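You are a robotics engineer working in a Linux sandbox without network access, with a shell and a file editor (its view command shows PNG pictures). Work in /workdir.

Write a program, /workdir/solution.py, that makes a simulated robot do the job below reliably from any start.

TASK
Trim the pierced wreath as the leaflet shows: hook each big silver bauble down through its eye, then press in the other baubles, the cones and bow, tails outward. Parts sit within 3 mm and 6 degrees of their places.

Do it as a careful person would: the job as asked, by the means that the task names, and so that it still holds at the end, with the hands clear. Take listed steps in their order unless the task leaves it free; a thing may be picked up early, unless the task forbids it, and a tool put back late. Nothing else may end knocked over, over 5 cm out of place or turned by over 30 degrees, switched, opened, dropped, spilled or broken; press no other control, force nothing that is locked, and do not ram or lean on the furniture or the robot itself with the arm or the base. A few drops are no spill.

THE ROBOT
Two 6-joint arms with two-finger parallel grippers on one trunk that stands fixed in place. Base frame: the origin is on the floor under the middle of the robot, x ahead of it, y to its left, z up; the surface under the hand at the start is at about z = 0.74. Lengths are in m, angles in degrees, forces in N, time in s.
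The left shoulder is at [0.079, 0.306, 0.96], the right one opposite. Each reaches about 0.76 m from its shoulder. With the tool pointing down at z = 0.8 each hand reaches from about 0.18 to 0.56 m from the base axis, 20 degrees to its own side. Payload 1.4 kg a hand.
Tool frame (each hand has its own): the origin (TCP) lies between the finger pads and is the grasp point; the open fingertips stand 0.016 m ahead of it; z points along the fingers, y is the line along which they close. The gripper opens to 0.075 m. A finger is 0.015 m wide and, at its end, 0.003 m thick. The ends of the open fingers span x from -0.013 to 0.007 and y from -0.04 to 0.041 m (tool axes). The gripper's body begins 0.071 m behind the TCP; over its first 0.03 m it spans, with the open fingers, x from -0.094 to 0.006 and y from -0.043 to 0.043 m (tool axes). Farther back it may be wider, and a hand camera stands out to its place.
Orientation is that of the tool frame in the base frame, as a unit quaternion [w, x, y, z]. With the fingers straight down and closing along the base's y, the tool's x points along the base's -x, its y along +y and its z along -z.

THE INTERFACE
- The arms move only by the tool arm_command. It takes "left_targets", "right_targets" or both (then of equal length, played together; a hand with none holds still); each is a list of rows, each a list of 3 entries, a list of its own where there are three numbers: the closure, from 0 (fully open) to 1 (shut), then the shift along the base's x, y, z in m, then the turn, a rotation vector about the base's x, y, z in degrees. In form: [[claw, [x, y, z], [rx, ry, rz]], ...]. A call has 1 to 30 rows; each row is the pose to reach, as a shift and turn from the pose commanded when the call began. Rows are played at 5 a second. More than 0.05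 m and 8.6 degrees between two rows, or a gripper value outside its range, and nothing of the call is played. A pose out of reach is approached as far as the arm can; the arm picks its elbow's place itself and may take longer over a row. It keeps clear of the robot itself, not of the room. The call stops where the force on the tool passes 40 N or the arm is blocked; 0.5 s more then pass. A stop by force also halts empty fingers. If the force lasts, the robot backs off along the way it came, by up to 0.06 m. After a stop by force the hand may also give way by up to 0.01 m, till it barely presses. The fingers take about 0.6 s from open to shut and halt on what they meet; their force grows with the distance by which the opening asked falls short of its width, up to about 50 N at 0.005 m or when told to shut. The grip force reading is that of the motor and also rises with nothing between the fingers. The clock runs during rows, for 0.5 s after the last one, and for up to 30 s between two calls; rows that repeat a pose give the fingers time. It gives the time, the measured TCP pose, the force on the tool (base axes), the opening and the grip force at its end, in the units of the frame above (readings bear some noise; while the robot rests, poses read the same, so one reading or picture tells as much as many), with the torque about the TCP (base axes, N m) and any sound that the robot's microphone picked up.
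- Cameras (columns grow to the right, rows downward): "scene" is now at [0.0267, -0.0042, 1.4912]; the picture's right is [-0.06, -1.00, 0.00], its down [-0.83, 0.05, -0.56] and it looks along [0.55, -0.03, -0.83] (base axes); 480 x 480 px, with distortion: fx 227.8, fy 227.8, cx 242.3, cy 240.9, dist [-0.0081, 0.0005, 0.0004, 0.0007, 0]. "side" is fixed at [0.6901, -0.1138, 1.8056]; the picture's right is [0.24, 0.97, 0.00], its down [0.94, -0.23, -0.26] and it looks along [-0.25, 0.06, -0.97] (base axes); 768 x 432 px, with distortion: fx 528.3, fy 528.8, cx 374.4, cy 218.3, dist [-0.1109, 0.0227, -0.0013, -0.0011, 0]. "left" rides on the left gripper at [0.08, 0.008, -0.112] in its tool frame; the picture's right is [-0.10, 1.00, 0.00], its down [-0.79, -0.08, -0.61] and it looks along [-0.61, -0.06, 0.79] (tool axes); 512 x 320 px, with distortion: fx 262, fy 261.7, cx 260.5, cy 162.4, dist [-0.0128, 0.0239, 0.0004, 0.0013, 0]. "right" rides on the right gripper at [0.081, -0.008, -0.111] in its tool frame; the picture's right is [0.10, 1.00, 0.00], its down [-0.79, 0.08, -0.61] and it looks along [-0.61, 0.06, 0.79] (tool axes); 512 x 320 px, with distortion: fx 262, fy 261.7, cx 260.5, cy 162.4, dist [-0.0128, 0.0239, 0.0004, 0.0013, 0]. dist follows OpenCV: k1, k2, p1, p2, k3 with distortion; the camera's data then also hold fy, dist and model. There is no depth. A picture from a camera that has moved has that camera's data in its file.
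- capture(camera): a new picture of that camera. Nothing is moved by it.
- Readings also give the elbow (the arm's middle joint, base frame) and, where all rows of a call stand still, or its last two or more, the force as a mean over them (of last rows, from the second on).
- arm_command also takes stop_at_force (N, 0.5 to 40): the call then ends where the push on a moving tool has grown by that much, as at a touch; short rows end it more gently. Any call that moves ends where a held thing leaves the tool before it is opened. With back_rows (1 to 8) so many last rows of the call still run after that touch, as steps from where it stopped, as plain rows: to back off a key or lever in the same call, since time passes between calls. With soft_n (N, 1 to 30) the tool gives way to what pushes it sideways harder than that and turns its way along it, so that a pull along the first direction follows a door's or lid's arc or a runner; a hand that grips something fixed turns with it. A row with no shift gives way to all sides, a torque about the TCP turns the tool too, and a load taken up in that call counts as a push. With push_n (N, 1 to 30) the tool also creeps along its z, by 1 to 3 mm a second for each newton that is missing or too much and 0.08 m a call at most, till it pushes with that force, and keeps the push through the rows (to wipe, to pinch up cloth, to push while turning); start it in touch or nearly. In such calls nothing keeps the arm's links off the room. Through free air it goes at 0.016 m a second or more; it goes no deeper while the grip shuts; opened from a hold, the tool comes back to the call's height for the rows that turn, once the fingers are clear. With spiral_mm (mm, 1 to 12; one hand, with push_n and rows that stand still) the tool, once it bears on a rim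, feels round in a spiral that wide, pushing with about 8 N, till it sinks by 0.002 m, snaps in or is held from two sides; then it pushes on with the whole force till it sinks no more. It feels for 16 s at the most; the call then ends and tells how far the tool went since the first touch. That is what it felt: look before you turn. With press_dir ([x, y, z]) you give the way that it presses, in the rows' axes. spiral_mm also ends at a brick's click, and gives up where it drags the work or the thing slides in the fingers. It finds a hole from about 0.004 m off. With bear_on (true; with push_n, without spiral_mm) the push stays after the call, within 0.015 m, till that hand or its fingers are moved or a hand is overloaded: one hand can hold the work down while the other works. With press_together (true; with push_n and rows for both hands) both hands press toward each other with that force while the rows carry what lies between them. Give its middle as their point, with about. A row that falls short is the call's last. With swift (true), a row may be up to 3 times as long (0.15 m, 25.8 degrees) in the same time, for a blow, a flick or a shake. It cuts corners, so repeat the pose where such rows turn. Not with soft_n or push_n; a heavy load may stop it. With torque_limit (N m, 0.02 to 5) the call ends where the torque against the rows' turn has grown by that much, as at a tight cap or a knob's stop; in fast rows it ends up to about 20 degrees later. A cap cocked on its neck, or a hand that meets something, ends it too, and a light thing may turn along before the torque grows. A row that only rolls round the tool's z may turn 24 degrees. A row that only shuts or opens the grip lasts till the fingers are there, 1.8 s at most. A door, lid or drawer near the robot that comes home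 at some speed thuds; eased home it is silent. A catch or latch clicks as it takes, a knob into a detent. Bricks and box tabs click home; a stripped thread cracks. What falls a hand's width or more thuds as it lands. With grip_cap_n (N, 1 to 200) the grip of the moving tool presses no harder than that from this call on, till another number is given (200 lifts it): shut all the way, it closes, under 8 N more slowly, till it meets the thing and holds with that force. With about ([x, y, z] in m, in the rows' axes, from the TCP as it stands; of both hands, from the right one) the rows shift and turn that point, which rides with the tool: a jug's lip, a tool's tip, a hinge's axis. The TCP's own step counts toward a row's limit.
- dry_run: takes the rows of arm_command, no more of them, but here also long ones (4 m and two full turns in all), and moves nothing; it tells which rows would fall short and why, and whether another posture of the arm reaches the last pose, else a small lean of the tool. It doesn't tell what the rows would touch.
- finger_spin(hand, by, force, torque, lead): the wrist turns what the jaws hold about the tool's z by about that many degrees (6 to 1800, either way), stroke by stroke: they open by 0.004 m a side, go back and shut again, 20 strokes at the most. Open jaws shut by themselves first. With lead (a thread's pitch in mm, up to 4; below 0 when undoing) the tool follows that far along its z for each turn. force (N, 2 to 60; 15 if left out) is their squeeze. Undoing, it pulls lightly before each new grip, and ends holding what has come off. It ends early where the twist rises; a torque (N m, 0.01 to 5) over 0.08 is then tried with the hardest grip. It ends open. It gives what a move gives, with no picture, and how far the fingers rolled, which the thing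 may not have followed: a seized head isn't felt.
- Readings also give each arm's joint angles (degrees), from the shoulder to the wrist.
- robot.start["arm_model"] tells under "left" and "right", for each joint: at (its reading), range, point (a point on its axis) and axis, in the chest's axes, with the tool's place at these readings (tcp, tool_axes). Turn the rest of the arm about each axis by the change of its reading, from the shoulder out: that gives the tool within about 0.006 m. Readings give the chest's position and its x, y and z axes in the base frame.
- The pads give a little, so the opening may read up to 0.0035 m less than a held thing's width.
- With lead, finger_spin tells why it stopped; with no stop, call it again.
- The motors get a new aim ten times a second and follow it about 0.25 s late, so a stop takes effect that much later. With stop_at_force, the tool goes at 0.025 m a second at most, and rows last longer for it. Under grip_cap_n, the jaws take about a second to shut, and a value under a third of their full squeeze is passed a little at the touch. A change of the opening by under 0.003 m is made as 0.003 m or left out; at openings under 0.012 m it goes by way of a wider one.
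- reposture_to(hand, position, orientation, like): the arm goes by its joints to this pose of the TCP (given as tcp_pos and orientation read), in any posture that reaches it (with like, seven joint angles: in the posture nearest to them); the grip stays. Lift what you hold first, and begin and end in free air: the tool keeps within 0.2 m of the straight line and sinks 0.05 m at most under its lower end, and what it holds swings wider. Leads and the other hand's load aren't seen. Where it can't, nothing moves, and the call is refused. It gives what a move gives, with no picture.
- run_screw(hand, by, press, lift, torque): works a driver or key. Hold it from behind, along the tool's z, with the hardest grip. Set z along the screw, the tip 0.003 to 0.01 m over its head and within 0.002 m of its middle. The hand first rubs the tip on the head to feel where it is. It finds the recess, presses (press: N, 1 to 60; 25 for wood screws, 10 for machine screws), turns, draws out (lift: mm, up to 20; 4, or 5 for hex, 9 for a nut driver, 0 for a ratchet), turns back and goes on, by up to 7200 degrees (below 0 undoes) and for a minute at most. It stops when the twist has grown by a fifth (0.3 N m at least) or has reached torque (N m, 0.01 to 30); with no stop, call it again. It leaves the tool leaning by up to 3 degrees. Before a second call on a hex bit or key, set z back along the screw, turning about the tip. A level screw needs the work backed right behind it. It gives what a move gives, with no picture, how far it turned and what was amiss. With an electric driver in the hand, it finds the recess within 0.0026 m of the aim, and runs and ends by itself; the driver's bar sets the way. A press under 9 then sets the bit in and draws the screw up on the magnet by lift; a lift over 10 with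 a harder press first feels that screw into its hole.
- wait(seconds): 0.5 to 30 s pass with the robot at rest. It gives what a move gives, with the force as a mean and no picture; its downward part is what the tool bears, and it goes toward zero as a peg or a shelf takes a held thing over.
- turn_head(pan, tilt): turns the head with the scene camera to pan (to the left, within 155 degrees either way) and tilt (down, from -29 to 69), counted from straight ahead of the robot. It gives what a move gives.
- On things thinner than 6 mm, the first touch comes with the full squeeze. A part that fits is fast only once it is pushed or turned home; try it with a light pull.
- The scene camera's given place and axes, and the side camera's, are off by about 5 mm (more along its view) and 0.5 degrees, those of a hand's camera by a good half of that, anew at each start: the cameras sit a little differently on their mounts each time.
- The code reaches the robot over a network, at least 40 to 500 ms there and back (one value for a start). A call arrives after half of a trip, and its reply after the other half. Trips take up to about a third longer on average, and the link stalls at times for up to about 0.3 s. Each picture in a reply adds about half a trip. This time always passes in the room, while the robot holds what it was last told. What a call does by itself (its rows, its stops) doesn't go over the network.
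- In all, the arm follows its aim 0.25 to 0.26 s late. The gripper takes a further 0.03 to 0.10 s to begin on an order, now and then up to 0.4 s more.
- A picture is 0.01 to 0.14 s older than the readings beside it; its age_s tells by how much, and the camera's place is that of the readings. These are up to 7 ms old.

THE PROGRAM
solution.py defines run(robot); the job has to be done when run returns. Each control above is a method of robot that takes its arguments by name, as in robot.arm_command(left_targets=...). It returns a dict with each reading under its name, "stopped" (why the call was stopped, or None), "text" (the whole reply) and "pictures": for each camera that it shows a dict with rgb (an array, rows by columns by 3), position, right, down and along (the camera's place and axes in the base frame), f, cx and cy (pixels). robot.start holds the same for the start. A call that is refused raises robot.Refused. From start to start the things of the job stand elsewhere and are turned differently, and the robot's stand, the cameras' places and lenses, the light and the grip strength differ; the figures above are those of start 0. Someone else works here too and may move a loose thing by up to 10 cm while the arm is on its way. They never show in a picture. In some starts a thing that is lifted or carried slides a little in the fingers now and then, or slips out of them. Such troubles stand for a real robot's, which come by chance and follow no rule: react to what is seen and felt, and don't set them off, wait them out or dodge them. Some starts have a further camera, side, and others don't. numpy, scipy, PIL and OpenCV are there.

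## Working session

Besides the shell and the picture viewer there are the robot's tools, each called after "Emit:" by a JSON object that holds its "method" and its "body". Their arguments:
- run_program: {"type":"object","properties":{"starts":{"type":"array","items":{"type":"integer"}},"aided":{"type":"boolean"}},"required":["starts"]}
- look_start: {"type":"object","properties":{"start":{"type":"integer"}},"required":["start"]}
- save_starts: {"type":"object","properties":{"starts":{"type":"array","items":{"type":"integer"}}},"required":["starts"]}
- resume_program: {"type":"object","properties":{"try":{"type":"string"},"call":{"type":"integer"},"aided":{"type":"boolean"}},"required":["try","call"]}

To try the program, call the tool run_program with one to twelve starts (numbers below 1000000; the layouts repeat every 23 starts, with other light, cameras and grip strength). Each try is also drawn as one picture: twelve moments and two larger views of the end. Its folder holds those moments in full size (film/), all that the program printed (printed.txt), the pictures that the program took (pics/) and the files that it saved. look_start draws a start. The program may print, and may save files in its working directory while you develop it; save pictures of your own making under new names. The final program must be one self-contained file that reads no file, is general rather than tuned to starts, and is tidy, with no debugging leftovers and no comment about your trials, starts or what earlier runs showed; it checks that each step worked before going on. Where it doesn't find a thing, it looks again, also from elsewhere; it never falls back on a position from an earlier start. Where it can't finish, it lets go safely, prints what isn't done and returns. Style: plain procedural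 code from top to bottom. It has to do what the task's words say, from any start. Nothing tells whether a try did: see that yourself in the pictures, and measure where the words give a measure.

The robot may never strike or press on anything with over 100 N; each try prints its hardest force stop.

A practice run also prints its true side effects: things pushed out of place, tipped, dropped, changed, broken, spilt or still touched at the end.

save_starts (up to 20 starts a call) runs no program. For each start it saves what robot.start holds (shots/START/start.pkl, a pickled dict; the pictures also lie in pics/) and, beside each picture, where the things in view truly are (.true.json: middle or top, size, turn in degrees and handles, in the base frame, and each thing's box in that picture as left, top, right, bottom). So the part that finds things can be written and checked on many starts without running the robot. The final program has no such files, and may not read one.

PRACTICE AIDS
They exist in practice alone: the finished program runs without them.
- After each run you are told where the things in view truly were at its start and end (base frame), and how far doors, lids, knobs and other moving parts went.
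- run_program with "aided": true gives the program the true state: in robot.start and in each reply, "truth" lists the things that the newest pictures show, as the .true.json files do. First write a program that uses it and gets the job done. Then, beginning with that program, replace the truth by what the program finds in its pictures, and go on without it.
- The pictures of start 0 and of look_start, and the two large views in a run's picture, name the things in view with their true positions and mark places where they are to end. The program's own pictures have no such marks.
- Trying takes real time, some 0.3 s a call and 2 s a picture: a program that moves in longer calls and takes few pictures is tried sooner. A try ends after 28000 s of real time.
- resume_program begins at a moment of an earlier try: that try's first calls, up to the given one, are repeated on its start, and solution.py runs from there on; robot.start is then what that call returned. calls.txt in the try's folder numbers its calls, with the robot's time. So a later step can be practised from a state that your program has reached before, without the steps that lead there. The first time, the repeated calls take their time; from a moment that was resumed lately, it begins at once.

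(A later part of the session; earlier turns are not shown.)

Emit:
{"method": "run_program", "body": {"starts": [0,2,4,5,7,9,10,12,15,16,18,20], "aided": true}}

```text
start 0: the program ran to its end; ended at 1104 s after 566 calls; force stops 0; side effects: none; picture: runs/043_start0/film.png
truly, at the start (base frame, m): pierced wreath middle [0.517, -0.013, 0.756], turned -90.0 degrees; big eyed bauble middle [0.408, 0.32, 0.786], turned -151.0 degrees; big eyed bauble middle [0.483, 0.318, 0.786], turned -151.0 degrees; big eyed bauble middle [0.558, 0.316, 0.786], turned -151.0 degrees; beaded wreath hook middle [0.449, 0.187, 0.744], turned 105.0 degrees; capless red bauble middle [0.376, -0.241, 0.782], turned -93.0 degrees; capless gold bauble middle [0.372, -0.312, 0.782], turned -93.0 degrees; beaded wreath hook middle [0.655, 0.193, 0.744], turned -2.0 degrees; capless red bauble middle [0.438, -0.244, 0.782], turned -93.0 degrees; capless gold bauble middle [0.477, -0.416, 0.758], turned -30.0 degrees; beaded wreath hook middle [0.314, 0.227, 0.744], turned 78.0 degrees; capless red bauble middle [0.5, -0.247, 0.782], turned -93.0 degrees; capless gold bauble middle [0.587, -0.402, 0.758], turned 52.0 degrees; stemmed pine cone middle [0.375, -0.427, 0.753], turned -61.0 degrees; stemmed pine cone middle [0.663, -0.216, 0.753], turned -175.0 degrees; velvet bow middle [0.603, -0.289, 0.77], turned -93.0 degrees
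truly, at the end (base frame, m): pierced wreath middle [0.515, -0.011, 0.756], turned -92.0 degrees; big eyed bauble middle [0.39, 0.264, 0.802], turned 149.0 degrees; big eyed bauble middle [0.473, 0.092, 0.789], turned 90.0 degrees; big eyed bauble middle [0.558, 0.316, 0.786], turned -151.0 degrees; beaded wreath hook middle [0.449, 0.187, 0.744], turned 105.0 degrees; capless red bauble middle [0.376, -0.241, 0.782], turned -93.0 degrees; capless gold bauble middle [0.372, -0.312, 0.782], turned -93.0 degrees; beaded wreath hook middle [0.655, 0.193, 0.744], turned -2.0 degrees; capless red bauble middle [0.438, -0.244, 0.782], turned -93.0 degrees; capless gold bauble middle [0.477, -0.416, 0.758], turned -30.0 degrees; beaded wreath hook middle [0.314, 0.227, 0.744], turned 78.0 degrees; capless red bauble middle [0.5, -0.247, 0.782], turned -93.0 degrees; capless gold bauble middle [0.587, -0.402, 0.758], turned 52.0 degrees; stemmed pine cone middle [0.375, -0.427, 0.753], turned -61.0 degrees; stemmed pine cone middle [0.663, -0.216, 0.753], turned -175.0 degrees; velvet bow middle [0.603, -0.289, 0.77], turned -93.0 degrees
TIME UP
t 1104 unfilled [0, 1, 2, 3, 4, 5, 6, 7, 8, 9, 10, 11, 12, 13, 14] steps [12, 5, 0, 0, 0, 0, 0, 0, 0, 0, 0, 0, 0, 0, 0]
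bad []

start 2: the program ran to its end; ended at 1138 s after 591 calls; force stops 0; side effects: none; picture: runs/043_start2/film.png
truly, at the start (base frame, m): pierced wreath middle [0.417, -0.063, 0.756], turned -90.0 degrees; big eyed bauble middle [0.329, 0.244, 0.786], turned -149.0 degrees; big eyed bauble middle [0.404, 0.245, 0.786], turned -149.0 degrees; big eyed bauble middle [0.479, 0.245, 0.786], turned -149.0 degrees; beaded wreath hook middle [0.215, 0.219, 0.744], turned 114.0 degrees; capless red bauble middle [0.389, -0.444, 0.758], turned 159.0 degrees; capless gold bauble middle [0.589, -0.364, 0.758], turned -10.0 degrees; beaded wreath hook middle [0.233, 0.128, 0.744], turned -101.0 degrees; capless red bauble middle [0.235, -0.436, 0.758], turned -31.0 degrees; capless gold bauble middle [0.212, -0.322, 0.758], turned -157.0 degrees; beaded wreath hook middle [0.221, 0.0, 0.744], turned 33.0 degrees; capless red bauble middle [0.404, -0.316, 0.782], turned -90.0 degrees; capless gold bauble middle [0.305, -0.448, 0.758], turned 69.0 degrees; stemmed pine cone middle [0.482, -0.267, 0.753], turned 85.0 degrees; stemmed pine cone middle [0.604, -0.301, 0.753], turned 13.0 degrees; velvet bow middle [0.535, -0.5, 0.754], turned 10.0 degrees
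truly, at the end (base frame, m): pierced wreath middle [0.417, -0.063, 0.756], turned -90.0 degrees; big eyed bauble middle [0.413, -0.066, 0.764], turned -157.0 degrees; big eyed bauble middle [0.37, 0.038, 0.788], turned 110.0 degrees; big eyed bauble middle [0.527, -0.068, 0.788], turned -177.0 degrees; beaded wreath hook middle [0.215, 0.219, 0.744], turned 114.0 degrees; capless red bauble middle [0.389, -0.444, 0.758], turned 159.0 degrees; capless gold bauble middle [0.589, -0.364, 0.758], turned -10.0 degrees; beaded wreath hook middle [0.233, 0.128, 0.744], turned -101.0 degrees; capless red bauble middle [0.235, -0.436, 0.758], turned -31.0 degrees; capless gold bauble middle [0.212, -0.322, 0.758], turned -157.0 degrees; beaded wreath hook middle [0.221, 0.0, 0.744], turned 33.0 degrees; capless red bauble middle [0.404, -0.316, 0.782], turned -90.0 degrees; capless gold bauble middle [0.305, -0.448, 0.758], turned 69.0 degrees; stemmed pine cone middle [0.482, -0.267, 0.753], turned 85.0 degrees; stemmed pine cone middle [0.604, -0.301, 0.753], turned 13.0 degrees; velvet bow middle [0.535, -0.5, 0.754], turned 10.0 degrees
TIME UP
t 1138 unfilled [0, 3, 4, 5, 6, 7, 8, 9, 10, 11, 12, 13, 14] steps [14, 5, 2, 0, 0, 0, 0, 0, 0, 0, 0, 0, 0, 0, 0]
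bad []

start 4: the program ran to its end; ended at 1119 s after 526 calls; force stops 0; side effects: none; picture: runs/043_start4/film.png
truly, at the start (base frame, m): pierced wreath middle [0.417, 0.037, 0.756], turned -90.0 degrees; big eyed bauble middle [0.303, 0.377, 0.786], turned -151.0 degrees; big eyed bauble middle [0.378, 0.374, 0.786], turned -151.0 degrees; big eyed bauble middle [0.453, 0.372, 0.786], turned -151.0 degrees; beaded wreath hook middle [0.212, 0.228, 0.744], turned 61.0 degrees; capless red bauble middle [0.28, -0.217, 0.782], turned -90.0 degrees; capless gold bauble middle [0.28, -0.289, 0.782], turned -90.0 degrees; beaded wreath hook middle [0.229, 0.351, 0.744], turned 22.0 degrees; capless red bauble middle [0.301, -0.363, 0.758], turned -34.0 degrees; capless gold bauble middle [0.418, -0.367, 0.758], turned -162.0 degrees; beaded wreath hook middle [0.342, 0.244, 0.744], turned 90.0 degrees; capless red bauble middle [0.404, -0.217, 0.782], turned -90.0 degrees; capless gold bauble middle [0.404, -0.289, 0.782], turned -90.0 degrees; stemmed pine cone middle [0.487, -0.16, 0.753], turned 96.0 degrees; stemmed pine cone middle [0.643, -0.206, 0.753], turned -169.0 degrees; velvet bow middle [0.614, -0.336, 0.754], turned -70.0 degrees
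truly, at the end (base frame, m): pierced wreath middle [0.416, 0.037, 0.756], turned -90.0 degrees; big eyed bauble middle [0.371, 0.138, 0.788], turned 108.0 degrees; big eyed bauble middle [0.371, -0.065, 0.788], turned 71.0 degrees; big eyed bauble middle [0.527, 0.031, 0.788], turned -176.0 degrees; beaded wreath hook middle [0.406, 0.151, 0.769], turned -97.0 degrees; capless red bauble middle [0.28, -0.217, 0.782], turned -90.0 degrees; capless gold bauble middle [0.28, -0.289, 0.782], turned -90.0 degrees; beaded wreath hook middle [0.242, 0.346, 0.744], turned -134.0 degrees; capless red bauble middle [0.301, -0.363, 0.758], turned -34.0 degrees; capless gold bauble middle [0.418, -0.367, 0.758], turned -162.0 degrees; beaded wreath hook middle [0.406, -0.069, 0.769], turned -95.0 degrees; capless red bauble middle [0.404, -0.217, 0.782], turned -90.0 degrees; capless gold bauble middle [0.404, -0.289, 0.782], turned -90.0 degrees; stemmed pine cone middle [0.487, -0.16, 0.753], turned 96.0 degrees; stemmed pine cone middle [0.643, -0.206, 0.753], turned -169.0 degrees; velvet bow middle [0.614, -0.336, 0.754], turned -70.0 degrees
TIME UP
t 1119 unfilled [5, 6, 7, 8, 9, 10, 11, 12, 13, 14] steps [3, 2, 2, 4, 3, 16, 0, 0, 0, 0, 0, 0, 0, 0, 0]
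bad []

start 5: the program ran to its end; ended at 1136 s after 530 calls; force stops 0; side effects: none; picture: runs/043_start5/film.png
truly, at the start (base frame, m): pierced wreath middle [0.467, -0.063, 0.756], turned -90.0 degrees; big eyed bauble middle [0.346, 0.26, 0.786], turned -149.0 degrees; big eyed bauble middle [0.421, 0.26, 0.786], turned -149.0 degrees; big eyed bauble middle [0.496, 0.26, 0.786], turned -149.0 degrees; beaded wreath hook middle [0.269, 0.231, 0.744], turned 88.0 degrees; capless red bauble middle [0.37, -0.219, 0.762], turned 112.0 degrees; capless gold bauble middle [0.274, -0.365, 0.758], turned 92.0 degrees; beaded wreath hook middle [0.485, 0.132, 0.744], turned 9.0 degrees; capless red bauble middle [0.392, -0.317, 0.782], turned -90.0 degrees; capless gold bauble middle [0.392, -0.389, 0.782], turned -90.0 degrees; beaded wreath hook middle [0.371, 0.338, 0.744], turned 117.0 degrees; capless red bauble middle [0.611, -0.264, 0.758], turned 174.0 degrees; capless gold bauble middle [0.353, -0.46, 0.758], turned -151.0 degrees; stemmed pine cone middle [0.525, -0.495, 0.753], turned -53.0 degrees; stemmed pine cone middle [0.659, -0.412, 0.753], turned 0.0 degrees; velvet bow middle [0.56, -0.353, 0.77], turned -90.0 degrees
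truly, at the end (base frame, m): pierced wreath middle [0.467, -0.062, 0.756], turned -90.0 degrees; big eyed bauble middle [0.421, 0.039, 0.788], turned 108.0 degrees; big eyed bauble middle [0.421, -0.163, 0.788], turned -111.0 degrees; big eyed bauble middle [0.577, -0.068, 0.788], turned -177.0 degrees; beaded wreath hook middle [0.361, 0.103, 0.744], turned -63.0 degrees; capless red bauble middle [0.37, -0.219, 0.762], turned 111.0 degrees; capless gold bauble middle [0.274, -0.365, 0.758], turned 92.0 degrees; beaded wreath hook middle [0.456, -0.168, 0.769], turned -96.0 degrees; capless red bauble middle [0.392, -0.317, 0.782], turned -90.0 degrees; capless gold bauble middle [0.392, -0.389, 0.782], turned -90.0 degrees; beaded wreath hook middle [0.371, 0.338, 0.744], turned 117.0 degrees; capless red bauble middle [0.611, -0.264, 0.758], turned 174.0 degrees; capless gold bauble middle [0.353, -0.46, 0.758], turned -151.0 degrees; stemmed pine cone middle [0.525, -0.495, 0.753], turned -53.0 degrees; stemmed pine cone middle [0.659, -0.412, 0.753], turned 0.0 degrees; velvet bow middle [0.56, -0.353, 0.77], turned -90.0 degrees
TIME UP
t 1135 unfilled [4, 5, 6, 7, 8, 9, 10, 11, 12, 13, 14] steps [12, 2, 2, 3, 1, 0, 0, 0, 0, 0, 0, 0, 0, 0, 0]
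bad [(0, 'silver', [0.0, -1.0, 0.0], 115, -92)]

start 7: the program ran to its end; ended at 1133 s after 542 calls; force stops 0; side effects: none; picture: runs/043_start7/film.png
truly, at the start (base frame, m): pierced wreath middle [0.467, -0.063, 0.756], turned -90.0 degrees; big eyed bauble middle [0.348, 0.285, 0.786], turned -151.0 degrees; big eyed bauble middle [0.423, 0.283, 0.786], turned -151.0 degrees; big eyed bauble middle [0.498, 0.281, 0.786], turned -151.0 degrees; beaded wreath hook middle [0.278, 0.158, 0.744], turned -163.0 degrees; capless red bauble middle [0.275, -0.333, 0.758], turned -96.0 degrees; capless gold bauble middle [0.33, -0.389, 0.782], turned -90.0 degrees; beaded wreath hook middle [0.266, -0.022, 0.744], turned -179.0 degrees; capless red bauble middle [0.368, -0.215, 0.764], turned 77.0 degrees; capless gold bauble middle [0.476, -0.476, 0.758], turned -5.0 degrees; beaded wreath hook middle [0.59, 0.168, 0.744], turned 81.0 degrees; capless red bauble middle [0.592, -0.461, 0.758], turned -45.0 degrees; capless gold bauble middle [0.272, -0.458, 0.758], turned 166.0 degrees; stemmed pine cone middle [0.375, -0.486, 0.753], turned 125.0 degrees; stemmed pine cone middle [0.657, -0.372, 0.753], turned 60.0 degrees; velvet bow middle [0.56, -0.353, 0.77], turned -90.0 degrees
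truly, at the end (base frame, m): pierced wreath middle [0.45, -0.052, 0.756], turned -87.0 degrees; big eyed bauble middle [0.349, 0.285, 0.786], turned -151.0 degrees; big eyed bauble middle [0.398, 0.047, 0.788], turned -68.0 degrees; big eyed bauble middle [0.463, 0.153, 0.763], turned 126.0 degrees; beaded wreath hook middle [0.28, 0.159, 0.744], turned -159.0 degrees; capless red bauble middle [0.275, -0.333, 0.758], turned -96.0 degrees; capless gold bauble middle [0.33, -0.389, 0.782], turned -90.0 degrees; beaded wreath hook middle [0.266, -0.022, 0.744], turned -179.0 degrees; capless red bauble middle [0.366, -0.215, 0.764], turned 72.0 degrees; capless gold bauble middle [0.476, -0.476, 0.758], turned -5.0 degrees; beaded wreath hook middle [0.59, 0.168, 0.744], turned 81.0 degrees; capless red bauble middle [0.592, -0.461, 0.758], turned -45.0 degrees; capless gold bauble middle [0.272, -0.458, 0.758], turned 166.0 degrees; stemmed pine cone middle [0.375, -0.486, 0.753], turned 125.0 degrees; stemmed pine cone middle [0.657, -0.372, 0.753], turned 60.0 degrees; velvet bow middle [0.56, -0.353, 0.77], turned -90.0 degrees
TIME UP
t 1133 unfilled [0, 2, 3, 4, 5, 6, 7, 8, 9, 10, 11, 12, 13, 14] steps [12, 3, 1, 0, 0, 0, 0, 0, 0, 0, 0, 0, 0, 0, 0]
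bad [(1, 'silver', [1.0, 1.0, 0.0], 116, -90)]

start 9: the program ran to its end; ended at 1111 s after 544 calls; force stops 0; side effects: none; picture: runs/043_start9/film.png
truly, at the start (base frame, m): pierced wreath middle [0.417, 0.087, 0.756], turned -90.0 degrees; big eyed bauble middle [0.28, 0.414, 0.786], turned -141.0 degrees; big eyed bauble middle [0.354, 0.424, 0.786], turned -141.0 degrees; big eyed bauble middle [0.429, 0.434, 0.786], turned -141.0 degrees; beaded wreath hook middle [0.268, 0.269, 0.744], turned -84.0 degrees; capless red bauble middle [0.228, -0.13, 0.758], turned 89.0 degrees; capless gold bauble middle [0.274, -0.344, 0.758], turned -150.0 degrees; beaded wreath hook middle [0.433, 0.311, 0.744], turned 92.0 degrees; capless red bauble middle [0.342, -0.166, 0.782], turned -90.0 degrees; capless gold bauble middle [0.371, -0.305, 0.758], turned 82.0 degrees; beaded wreath hook middle [0.632, 0.469, 0.744], turned 173.0 degrees; capless red bauble middle [0.527, -0.313, 0.758], turned 41.0 degrees; capless gold bauble middle [0.598, -0.238, 0.758], turned -87.0 degrees; stemmed pine cone middle [0.469, -0.117, 0.753], turned -101.0 degrees; stemmed pine cone middle [0.305, -0.115, 0.753], turned -96.0 degrees; velvet bow middle [0.51, -0.203, 0.77], turned -90.0 degrees
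truly, at the end (base frame, m): pierced wreath middle [0.417, 0.087, 0.756], turned -90.0 degrees; big eyed bauble middle [0.372, -0.014, 0.788], turned 67.0 degrees; big eyed bauble middle [0.372, 0.189, 0.788], turned 109.0 degrees; big eyed bauble middle [0.528, 0.08, 0.789], turned -177.0 degrees; beaded wreath hook middle [0.407, -0.019, 0.769], turned -97.0 degrees; capless red bauble middle [0.228, -0.13, 0.758], turned 89.0 degrees; capless gold bauble middle [0.274, -0.344, 0.758], turned -150.0 degrees; beaded wreath hook middle [0.518, 0.11, 0.769], turned 53.0 degrees; capless red bauble middle [0.342, -0.166, 0.782], turned -90.0 degrees; capless gold bauble middle [0.371, -0.305, 0.758], turned 82.0 degrees; beaded wreath hook middle [0.268, -0.066, 0.744], turned -2.0 degrees; capless red bauble middle [0.527, -0.313, 0.758], turned 41.0 degrees; capless gold bauble middle [0.598, -0.238, 0.758], turned -87.0 degrees; stemmed pine cone middle [0.469, -0.117, 0.753], turned -101.0 degrees; stemmed pine cone middle [0.305, -0.115, 0.753], turned -96.0 degrees; velvet bow middle [0.51, -0.203, 0.77], turned -90.0 degrees
TIME UP
t 1111 unfilled [4, 6, 7, 8, 9, 10, 11, 12, 13, 14] steps [4, 3, 4, 2, 6, 3, 0, 0, 0, 0, 0, 0, 0, 0, 0]
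bad [(0, 'silver', [-0.0, 0.0, 0.0], 113, 86), (5, 'hook', [-17.0, -1.0, 0.0], 0, 23)]

start 10: the program ran to its end; ended at 1112 s after 578 calls; force stops 0; side effects: wr large1 on the floor; picture: runs/043_start10/film.png
truly, at the start (base frame, m): pierced wreath middle [0.417, -0.063, 0.756], turned -90.0 degrees; big eyed bauble middle [0.296, 0.26, 0.786], turned -149.0 degrees; big eyed bauble middle [0.371, 0.26, 0.786], turned -149.0 degrees; big eyed bauble middle [0.446, 0.26, 0.786], turned -149.0 degrees; beaded wreath hook middle [0.546, 0.141, 0.744], turned -157.0 degrees; capless red bauble middle [0.33, -0.448, 0.758], turned 75.0 degrees; capless gold bauble middle [0.275, -0.185, 0.758], turned -66.0 degrees; beaded wreath hook middle [0.248, 0.147, 0.744], turned 88.0 degrees; capless red bauble middle [0.342, -0.316, 0.782], turned -90.0 degrees; capless gold bauble middle [0.342, -0.388, 0.782], turned -90.0 degrees; beaded wreath hook middle [0.416, 0.325, 0.744], turned -105.0 degrees; capless red bauble middle [0.404, -0.316, 0.782], turned -90.0 degrees; capless gold bauble middle [0.61, -0.351, 0.758], turned 12.0 degrees; stemmed pine cone middle [0.521, -0.471, 0.753], turned -102.0 degrees; stemmed pine cone middle [0.432, -0.488, 0.753], turned 72.0 degrees; velvet bow middle [0.51, -0.352, 0.77], turned -90.0 degrees
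truly, at the end (base frame, m): pierced wreath middle [0.418, -0.061, 0.756], turned -90.0 degrees; big eyed bauble middle [0.373, 0.04, 0.788], turned 107.0 degrees; big eyed bauble middle [-0.255, 0.201, 0.023], turned -178.0 degrees; big eyed bauble middle [0.529, -0.068, 0.788], turned -175.0 degrees; beaded wreath hook middle [0.546, 0.141, 0.744], turned -157.0 degrees; capless red bauble middle [0.33, -0.448, 0.758], turned 75.0 degrees; capless gold bauble middle [0.275, -0.185, 0.758], turned -66.0 degrees; beaded wreath hook middle [0.248, 0.147, 0.744], turned 88.0 degrees; capless red bauble middle [0.342, -0.316, 0.782], turned -90.0 degrees; capless gold bauble middle [0.342, -0.388, 0.782], turned -90.0 degrees; beaded wreath hook middle [0.416, 0.325, 0.744], turned -105.0 degrees; capless red bauble middle [0.404, -0.316, 0.782], turned -90.0 degrees; capless gold bauble middle [0.61, -0.351, 0.758], turned 12.0 degrees; stemmed pine cone middle [0.521, -0.471, 0.753], turned -102.0 degrees; stemmed pine cone middle [0.432, -0.488, 0.753], turned 72.0 degrees; velvet bow middle [0.51, -0.352, 0.77], turned -90.0 degrees
TIME UP
t 1112 unfilled [0, 3, 4, 5, 6, 7, 8, 9, 10, 11, 12, 13, 14] steps [16, 7, 2, 0, 0, 0, 0, 0, 0, 0, 0, 0, 0, 0, 0]
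bad []

start 12: the program ran to its end; ended at 1128 s after 644 calls; force stops 0; side effects: none; picture: runs/043_start12/film.png
truly, at the start (base frame, m): pierced wreath middle [0.417, 0.037, 0.756], turned -90.0 degrees; big eyed bauble middle [0.296, 0.36, 0.786], turned -149.0 degrees; big eyed bauble middle [0.371, 0.36, 0.786], turned -149.0 degrees; big eyed bauble middle [0.446, 0.36, 0.786], turned -149.0 degrees; beaded wreath hook middle [0.419, 0.23, 0.744], turned -65.0 degrees; capless red bauble middle [0.253, -0.208, 0.782], turned -86.0 degrees; capless gold bauble middle [0.232, -0.409, 0.758], turned 75.0 degrees; beaded wreath hook middle [0.236, 0.257, 0.744], turned 0.0 degrees; capless red bauble middle [0.375, -0.352, 0.758], turned 87.0 degrees; capless gold bauble middle [0.319, -0.276, 0.782], turned -86.0 degrees; beaded wreath hook middle [0.557, 0.301, 0.744], turned 46.0 degrees; capless red bauble middle [0.377, -0.2, 0.782], turned -86.0 degrees; capless gold bauble middle [0.7, -0.288, 0.758], turned 33.0 degrees; stemmed pine cone middle [0.563, -0.345, 0.753], turned 3.0 degrees; stemmed pine cone middle [0.686, -0.233, 0.753], turned 53.0 degrees; velvet bow middle [0.484, -0.229, 0.77], turned -86.0 degrees
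truly, at the end (base frame, m): pierced wreath middle [0.417, 0.038, 0.756], turned -90.0 degrees; big eyed bauble middle [0.372, 0.139, 0.788], turned 106.0 degrees; big eyed bauble middle [0.372, -0.064, 0.788], turned 71.0 degrees; big eyed bauble middle [0.528, 0.032, 0.788], turned -179.0 degrees; beaded wreath hook middle [0.211, -0.056, 0.744], turned -113.0 degrees; capless red bauble middle [0.253, -0.208, 0.782], turned -86.0 degrees; capless gold bauble middle [0.232, -0.409, 0.758], turned 75.0 degrees; beaded wreath hook middle [0.572, 0.346, 0.744], turned -33.0 degrees; capless red bauble middle [0.375, -0.352, 0.758], turned 87.0 degrees; capless gold bauble middle [0.319, -0.276, 0.782], turned -86.0 degrees; beaded wreath hook middle [0.422, 0.041, 0.744], turned -29.0 degrees; capless red bauble middle [0.377, -0.2, 0.782], turned -86.0 degrees; capless gold bauble middle [0.7, -0.288, 0.758], turned 33.0 degrees; stemmed pine cone middle [0.563, -0.345, 0.753], turned 3.0 degrees; stemmed pine cone middle [0.686, -0.233, 0.753], turned 53.0 degrees; velvet bow middle [0.484, -0.229, 0.77], turned -86.0 degrees
TIME UP
t 1128 unfilled [3, 4, 5, 6, 7, 8, 9, 10, 11, 12, 13, 14] steps [2, 4, 2, 12, 1, 0, 0, 0, 0, 0, 0, 0, 0, 0, 0]
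bad []

start 15: the program ran to its end; ended at 1134 s after 497 calls; force stops 0; side effects: none; picture: runs/043_start15/film.png
truly, at the start (base frame, m): pierced wreath middle [0.417, 0.087, 0.756], turned -90.0 degrees; big eyed bauble middle [0.293, 0.437, 0.786], turned -151.0 degrees; big eyed bauble middle [0.368, 0.435, 0.786], turned -151.0 degrees; big eyed bauble middle [0.443, 0.432, 0.786], turned -151.0 degrees; beaded wreath hook middle [0.469, 0.284, 0.744], turned 179.0 degrees; capless red bauble middle [0.256, -0.016, 0.758], turned -48.0 degrees; capless gold bauble middle [0.237, -0.304, 0.758], turned -65.0 degrees; beaded wreath hook middle [0.548, 0.355, 0.744], turned 73.0 degrees; capless red bauble middle [0.342, -0.166, 0.782], turned -90.0 degrees; capless gold bauble middle [0.451, -0.329, 0.758], turned -77.0 degrees; beaded wreath hook middle [0.317, 0.272, 0.744], turned -100.0 degrees; capless red bauble middle [0.494, -0.374, 0.758], turned 112.0 degrees; capless gold bauble middle [0.597, -0.057, 0.758], turned -158.0 degrees; stemmed pine cone middle [0.365, -0.355, 0.753], turned 26.0 degrees; stemmed pine cone middle [0.326, -0.295, 0.753], turned -95.0 degrees; velvet bow middle [0.51, -0.203, 0.77], turned -90.0 degrees
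truly, at the end (base frame, m): pierced wreath middle [0.417, 0.087, 0.756], turned -90.0 degrees; big eyed bauble middle [0.528, 0.081, 0.788], turned -178.0 degrees; big eyed bauble middle [0.371, -0.014, 0.788], turned 66.0 degrees; big eyed bauble middle [0.371, 0.189, 0.788], turned 109.0 degrees; beaded wreath hook middle [0.407, 0.202, 0.77], turned -98.0 degrees; capless red bauble middle [0.425, 0.091, 0.766], turned -155.0 degrees; capless gold bauble middle [0.237, -0.304, 0.758], turned -65.0 degrees; beaded wreath hook middle [0.529, 0.119, 0.769], turned -52.0 degrees; capless red bauble middle [0.509, 0.023, 0.784], turned -75.0 degrees; capless gold bauble middle [0.451, -0.329, 0.758], turned -77.0 degrees; beaded wreath hook middle [0.407, -0.019, 0.769], turned -96.0 degrees; capless red bauble middle [0.494, -0.374, 0.758], turned 112.0 degrees; capless gold bauble middle [0.597, -0.057, 0.758], turned -158.0 degrees; stemmed pine cone middle [0.365, -0.355, 0.753], turned 26.0 degrees; stemmed pine cone middle [0.326, -0.295, 0.753], turned -95.0 degrees; velvet bow middle [0.509, -0.202, 0.77], turned -90.0 degrees
TIME UP
t 1133 unfilled [7, 8, 9, 10, 11, 12, 13, 14] steps [2, 2, 2, 2, 3, 3, 1, 3, 0, 0, 0, 0, 0, 0, 0]
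bad [(0, 'silver', [0.0, -1.0, 0.0], 113, 85), (5, 'hook', [-4.0, 6.0, 0.0], 0, -82)]

start 16: the program ran to its end; ended at 1128 s after 605 calls; force stops 0; side effects: wr ring is still touched; picture: runs/043_start16/film.png
truly, at the start (base frame, m): pierced wreath middle [0.373, -0.015, 0.756], turned -3.0 degrees; big eyed bauble middle [0.301, 0.325, 0.786], turned -149.0 degrees; big eyed bauble middle [0.376, 0.325, 0.786], turned -149.0 degrees; big eyed bauble middle [0.451, 0.325, 0.786], turned -149.0 degrees; beaded wreath hook middle [0.215, 0.288, 0.744], turned 72.0 degrees; capless red bauble middle [0.28, -0.266, 0.782], turned -90.0 degrees; capless gold bauble middle [0.28, -0.338, 0.782], turned -90.0 degrees; beaded wreath hook middle [0.578, 0.282, 0.744], turned -16.0 degrees; capless red bauble middle [0.603, -0.356, 0.758], turned 31.0 degrees; capless gold bauble middle [0.312, -0.205, 0.758], turned 129.0 degrees; beaded wreath hook middle [0.503, 0.191, 0.744], turned -111.0 degrees; capless red bauble middle [0.386, -0.412, 0.758], turned 63.0 degrees; capless gold bauble middle [0.489, -0.395, 0.758], turned 146.0 degrees; stemmed pine cone middle [0.292, -0.392, 0.753], turned 81.0 degrees; stemmed pine cone middle [0.275, -0.435, 0.753], turned -101.0 degrees; velvet bow middle [0.51, -0.302, 0.77], turned -90.0 degrees
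truly, at the end (base frame, m): pierced wreath middle [0.127, 0.48, 0.985], turned 162.0 degrees; big eyed bauble middle [0.208, 0.482, 1.052], turned 90.0 degrees; big eyed bauble middle [0.312, 0.111, 0.763], turned 86.0 degrees; big eyed bauble middle [-0.015, 0.523, 0.998], turned -119.0 degrees; beaded wreath hook middle [0.391, -0.055, 0.762], turned 31.0 degrees; capless red bauble middle [0.28, -0.266, 0.782], turned -90.0 degrees; capless gold bauble middle [0.28, -0.338, 0.782], turned -90.0 degrees; beaded wreath hook middle [0.393, 0.07, 0.744], turned -44.0 degrees; capless red bauble middle [0.603, -0.356, 0.758], turned 31.0 degrees; capless gold bauble middle [0.312, -0.205, 0.758], turned 129.0 degrees; beaded wreath hook middle [0.032, 0.523, 0.991], turned -129.0 degrees; capless red bauble middle [0.386, -0.412, 0.758], turned 63.0 degrees; capless gold bauble middle [0.489, -0.395, 0.758], turned 146.0 degrees; stemmed pine cone middle [0.292, -0.392, 0.753], turned 81.0 degrees; stemmed pine cone middle [0.275, -0.435, 0.753], turned -101.0 degrees; velvet bow middle [0.51, -0.302, 0.77], turned -90.0 degrees
TIME UP
t 1127 unfilled [1, 4, 5, 6, 7, 8, 9, 10, 11, 12, 13, 14] steps [2, 2, 2, 2, 7, 7, 0, 0, 0, 0, 0, 0, 0, 0, 0]
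bad [(0, 'silver', [18.0, 65.0, 210.0], 90, 10), (2, 'silver', [-88.0, -155.0, 210.0], 90, -101), (3, 'hook', [-2.0, -2.0, 223.0], 30, -51)]

start 18: the program ran to its end; ended at 1113 s after 532 calls; force stops 0; side effects: none; picture: runs/043_start18/film.png
truly, at the start (base frame, m): pierced wreath middle [0.42, 0.087, 0.756], turned -89.0 degrees; big eyed bauble middle [0.33, 0.439, 0.786], turned -149.0 degrees; big eyed bauble middle [0.405, 0.438, 0.786], turned -149.0 degrees; big eyed bauble middle [0.48, 0.438, 0.786], turned -149.0 degrees; beaded wreath hook middle [0.251, 0.332, 0.744], turned -85.0 degrees; capless red bauble middle [0.253, -0.146, 0.782], turned -88.0 degrees; capless gold bauble middle [0.256, -0.218, 0.782], turned -88.0 degrees; beaded wreath hook middle [0.494, 0.282, 0.744], turned -67.0 degrees; capless red bauble middle [0.315, -0.144, 0.782], turned -88.0 degrees; capless gold bauble middle [0.297, -0.364, 0.758], turned 64.0 degrees; beaded wreath hook middle [0.6, 0.347, 0.744], turned -31.0 degrees; capless red bauble middle [0.497, -0.336, 0.758], turned -86.0 degrees; capless gold bauble middle [0.576, -0.275, 0.758], turned 168.0 degrees; stemmed pine cone middle [0.616, -0.178, 0.753], turned -94.0 degrees; stemmed pine cone middle [0.426, -0.342, 0.753], turned -137.0 degrees; velvet bow middle [0.484, -0.174, 0.77], turned -88.0 degrees
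truly, at the end (base frame, m): pierced wreath middle [0.42, 0.088, 0.756], turned -89.0 degrees; big eyed bauble middle [0.375, -0.014, 0.788], turned -106.0 degrees; big eyed bauble middle [0.373, 0.189, 0.788], turned 110.0 degrees; big eyed bauble middle [0.53, 0.083, 0.788], turned -176.0 degrees; beaded wreath hook middle [0.456, -0.035, 0.774], turned -145.0 degrees; capless red bauble middle [0.253, -0.146, 0.782], turned -88.0 degrees; capless gold bauble middle [0.256, -0.218, 0.782], turned -88.0 degrees; beaded wreath hook middle [0.411, -0.018, 0.769], turned -96.0 degrees; capless red bauble middle [0.315, -0.144, 0.782], turned -88.0 degrees; capless gold bauble middle [0.297, -0.364, 0.758], turned 64.0 degrees; beaded wreath hook middle [0.585, 0.341, 0.744], turned 0.0 degrees; capless red bauble middle [0.497, -0.336, 0.758], turned -86.0 degrees; capless gold bauble middle [0.576, -0.275, 0.758], turned 168.0 degrees; stemmed pine cone middle [0.616, -0.178, 0.753], turned -94.0 degrees; stemmed pine cone middle [0.426, -0.342, 0.753], turned -137.0 degrees; velvet bow middle [0.484, -0.174, 0.77], turned -88.0 degrees
TIME UP
t 1113 unfilled [4, 5, 6, 7, 8, 9, 10, 11, 12, 13, 14] steps [11, 2, 2, 2, 6, 0, 0, 0, 0, 0, 0, 0, 0, 0, 0]
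bad [(0, 'silver', [1.0, -1.0, 0.0], 116, -88)]

start 20: the program ran to its end; ended at 1137 s after 516 calls; force stops 0; side effects: none; picture: runs/043_start20/film.png
truly, at the start (base frame, m): pierced wreath middle [0.417, 0.087, 0.756], turned -90.0 degrees; big eyed bauble middle [0.336, 0.412, 0.786], turned -143.0 degrees; big eyed bauble middle [0.411, 0.42, 0.786], turned -143.0 degrees; big eyed bauble middle [0.485, 0.428, 0.786], turned -143.0 degrees; beaded wreath hook middle [0.256, 0.331, 0.744], turned 16.0 degrees; capless red bauble middle [0.28, -0.166, 0.782], turned -90.0 degrees; capless gold bauble middle [0.381, -0.309, 0.758], turned -50.0 degrees; beaded wreath hook middle [0.268, 0.285, 0.744], turned 81.0 degrees; capless red bauble middle [0.342, -0.166, 0.782], turned -90.0 degrees; capless gold bauble middle [0.342, -0.238, 0.782], turned -90.0 degrees; beaded wreath hook middle [0.504, 0.328, 0.764], turned 35.0 degrees; capless red bauble middle [0.492, -0.084, 0.766], turned 85.0 degrees; capless gold bauble middle [0.262, -0.299, 0.758], turned 57.0 degrees; stemmed pine cone middle [0.387, -0.111, 0.753], turned 70.0 degrees; stemmed pine cone middle [0.494, -0.343, 0.753], turned -109.0 degrees; velvet bow middle [0.599, -0.191, 0.754], turned 21.0 degrees
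truly, at the end (base frame, m): pierced wreath middle [0.489, 0.076, 0.756], turned -78.0 degrees; big eyed bauble middle [0.469, -0.013, 0.795], turned 84.0 degrees; big eyed bauble middle [0.424, 0.166, 0.788], turned 115.0 degrees; big eyed bauble middle [0.609, 0.1, 0.796], turned -131.0 degrees; beaded wreath hook middle [0.585, 0.127, 0.769], turned 7.0 degrees; capless red bauble middle [0.385, 0.119, 0.784], turned 129.0 degrees; capless gold bauble middle [0.381, -0.309, 0.758], turned -50.0 degrees; beaded wreath hook middle [0.5, -0.03, 0.769], turned -85.0 degrees; capless red bauble middle [0.41, -0.004, 0.784], turned -4.0 degrees; capless gold bauble middle [0.342, -0.239, 0.782], turned -90.0 degrees; capless red bauble middle [0.591, 0.032, 0.784], turned -132.0 degrees; capless gold bauble middle [0.262, -0.299, 0.758], turned 57.0 degrees; stemmed pine cone middle [0.387, -0.111, 0.753], turned 70.0 degrees; stemmed pine cone middle [0.494, -0.343, 0.753], turned -109.0 degrees; velvet bow middle [0.599, -0.191, 0.754], turned 21.0 degrees; short fir bough middle [0.355, -0.554, 0.757], turned 0.0 degrees
TIME UP
t 1136 unfilled [8, 9, 10, 11, 12, 13, 14] steps [2, 2, 2, 3, 1, 3, 2, 1, 1, 0, 0, 0, 0, 0, 0]
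bad [(0, 'silver', [-20.0, -2.0, 7.0], 113, 91), (1, 'silver', [0.0, -1.0, 0.0], 114, 84), (2, 'silver', [11.0, 6.0, 8.0], 107, 125), (4, 'hook', [5.0, 4.0, 1.0], 0, -83), (5, 'hook', [-12.0, 5.0, 0.0], 0, -35)]
```

```bash
cd /workdir && cat lg.py && python3 lg.py 043_start0 0 9999 s | head -150
```

```text
import sys,re
d=sys.argv[1]; lo=int(sys.argv[2]) if len(sys.argv)>2 else 0; hi=int(sys.argv[3]) if len(sys.argv)>3 else 1e9; mode=sys.argv[4] if len(sys.argv)>4 else ''
n=0; out=[]; pend={}
def flush():
    for k,(a,b,n0) in pend.items(): out.append(f'   ~{k} {a}>{b} n{n0}')
    pend.clear()
for l in open(f'/workdir/runs/{d}/log.txt'):
    m=re.search(r'STEP place \d+ n (\d+)',l)
    if m: n=int(m.group(1))
    if not lo<=n<=hi: continue
    if 'c' not in mode and l.startswith('  candidate'): continue
    if 'r' not in mode and l.startswith('  register'): continue
    m=re.search(r"MOVED \['(\w+)', '(\w+)'\] (\[.*?\]) (\S+) (\S+) -> (\[.*?\]) (\S+) (\S+) n (\d+)",l)
    if m:
        f=lambda c,y,t:'%d,%d,%d/%d/%s'%(*[round(x*1e3) for x in eval(c)],float(y),t)
        k=m.group(2) if m.group(2)!='bauble' else m.group(1); a,b=f(*m.group(3,4,5)),f(*m.group(6,7,8))
        if 's' in mode and k!='wreath': continue
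        hit=[q for q,v in pend.items() if v[1]==a and q.rstrip('+')==k]
        if hit and 'm' not in mode: pend[hit[0]]=(pend[hit[0]][0],b,m.group(9))
        else:
            if 'm' in mode: flush()
            while k in pend: k+='+'
            pend[k]=(a,b,m.group(9))
        continue
    if 's' in mode and l.startswith(' ') and not re.search('plan|wreath again|stroke|inspect| eye',l): continue
    flush()
    l=re.sub(r' +',' ',l.rstrip()).replace('[ ','[').replace(' ]',']').replace("'",'')
    l=re.sub(r'\(TRUE, (\[.*?\]), (\S+), (\d+)\)',lambda m:'T%d,%d,%d/%d/%s'%(*[round(x*1e3) for x in eval(m.group(1))],float(m.group(2)),m.group(3)),l)
    l=re.sub(r'(-?\d+\.\d\d)(?=[ \]])',lambda m:'%.1f'%float(m.group(1)) if abs(float(m.group(0)))>=1 or 'examine' not in l else m.group(0),l)
    l=re.sub(r' t=\d+','',l); l=re.sub(r'rounds \d+ edges \d+ legs ','',l); l=re.sub(r'\.0?(?=[ \]])','',l); l=re.sub(r' tool \[.*?\]','',l)
    if 'f' not in mode: l=re.sub(r' F \[.*?\]','',l)
    l=l.replace(', ',',').replace(' []','').replace('STEP place','S')[:200]
    if 's' in mode and l.startswith(' plan'): l=re.sub(r',[\d.]+\)',')',l)
    if out and out[-1].rstrip('*')==l: out[-1]+='*'
    else: out.append(l)
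flush(); print('\n'.join(out))
S 0 n 4 t 8
 plan cost 2.2 edges 2011 legs [(L,57,31),(put,0,30)]
S 0 n 42 t 74
 plan cost 3.3 edges 8545 legs [(R,57,5),(L,57,pass),(put,0,33)]
S 0 n 75 t 137
 plan cost 1.1 edges 1226 legs [(put,0,33)]
 plan cost 3.1 edges 78725 legs [(put,0,5),(R,57,14),(put,0,14)]
 plan cost 3.1 edges 80166 legs [(put,0,13),(L,57,18),(put,0,18)]
no free way for the right arm
 plan cost 3.2 edges 79169 legs [(put,0,20),(R,57,17),(put,0,17)]
S 0 n 132 t 268
 plan cost 3.3 edges 8720 legs [(L,57,21),(R,57,pass),(put,0,13)]
S 0 n 163 t 329
 plan cost 1 edges 1227 legs [(put,0,13)]
S 0 n 194 t 386
 plan cost 2 edges 2421 legs [(R,57,9),(put,0,10)]
 plan cost 1.1 edges 1382 legs [(put,0,5)]
 plan cost 3.1 edges 101352 legs [(put,0,16),(R,57,3),(put,0,3)]
no free way for the left arm*
 plan cost 4 edges 101606 legs [(put,0,37),(R,57,3),(put,0,3)]
 plan cost 4.5 edges 105051 legs [(put,0,44),(R,57,24),(put,0,24)]
the silver part keeps turning in the fingers
S 0 n 256 t 526
 plan cost 4 edges 102545 legs [(put,0,44),(L,57,25),(put,0,25)]
S 0 n 279 t 572
 plan cost 3.3 edges 8251 legs [(L,57,14),(R,57,pass),(put,0,20)]
the silver part has moved in the fingers
S 0 n 305 t 623
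 plan cost 2.7 edges 1319 legs [(R,57,pass),(put,0,17)]
the right arm stopped: stopped in row 4 (right hand): the held thing left the tool; the commanded pose is now the measured one
S 0 n 327 t 660
 plan cost 2.3 edges 1341 legs [(R,57,pass),(put,0,12)]
   ~wreath 517,-13,756/-90/0>516,-13,756/-91/0 n353
the silver part was not gripped as planned
S 0 n 358 t 717
 plan cost 2.2 edges 1302 legs [(R,57,pass),(put,0,6)]
the right arm does not reach
S 0 n 366 t 731
 plan cost 2.3 edges 1369 legs [(R,57,pass),(put,0,19)]
   ~wreath 516,-13,756/-91/0>514,-11,757/-91/0 n391
S 1 n 405 t 808
 plan cost 3.5 edges 3247 legs [(R,57,9),(L,57,pass),(put,0,49)]
 stroke left merit 7.8 square 1 cost 0 tilt 47 [-6.8 18.8 0] [12.1 -32.7 4.3] 521
 stroke right merit 7.8 square 1 cost 0 tilt 35 [0 20 0] [0.2 -37 -9.8] 483
S 1 n 428 t 850
 plan cost 3.3 edges 10714 legs [(R,57,23),(L,57,pass),(put,0,9)]
the left arm stopped: row 18 (row 18: joint 4 at its end (1 is at the shoulder); short by 0.023 m and 4 degrees)
S 1 n 467 t 937
 plan cost 2.2 edges 1290 legs [(L,57,pass),(put,0,8)]
S 1 n 485 t 967
 plan cost 1 edges 1295 legs [(put,0,8)]
S 1 n 531 t 1050
 plan cost 2.3 edges 2403 legs [(L,57,24),(put,0,45)]
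   ~wreath 514,-11,757/-91/0>515,-12,756/-92/0 n561
the left arm stopped: row 3 (row 3: joint 4 at its end (1 is at the shoulder); short by 0.007 m and 0 degrees)
Not done: the silver part at -28 degrees on the wreath.
Not done: the silver part at -152 degrees on the wreath.
Not done: the silver part at 82 degrees on the wreath.
Not done: the hook part at -9 degrees on the wreath.
Not done: the hook part at -171 degrees on the wreath.
Not done: the hook part at 102 degrees on the wreath.
Not done: the red part at 55 degrees on the wreath.
Not done: the red part at -56 degrees on the wreath.
Not done: the red part at -124 degrees on the wreath.
Not done: the gold part at 12 degrees on the wreath.
Not done: the gold part at 168 degrees on the wreath.
Not done: the gold part at 124 degrees on the wreath.
Not done: the cone part at 34 degrees on the wreath.
Not done: the cone part at 145 degrees on the wreath.
Not done: the bow part at -90 degrees on the wreath.
VERDICT [(0,silver,[-178.0,-97.0,1],109,111),(1,silver,[0.0,0.0,1],109,73),(2,silver,[-169.0,86.0,1],109,0),(3,hook,[-288.0,-110.0,-25],90,77),(4,hook,[89.0,49.0,-25],90,77),(5,hook,[52.0,174.0,-25],9
```

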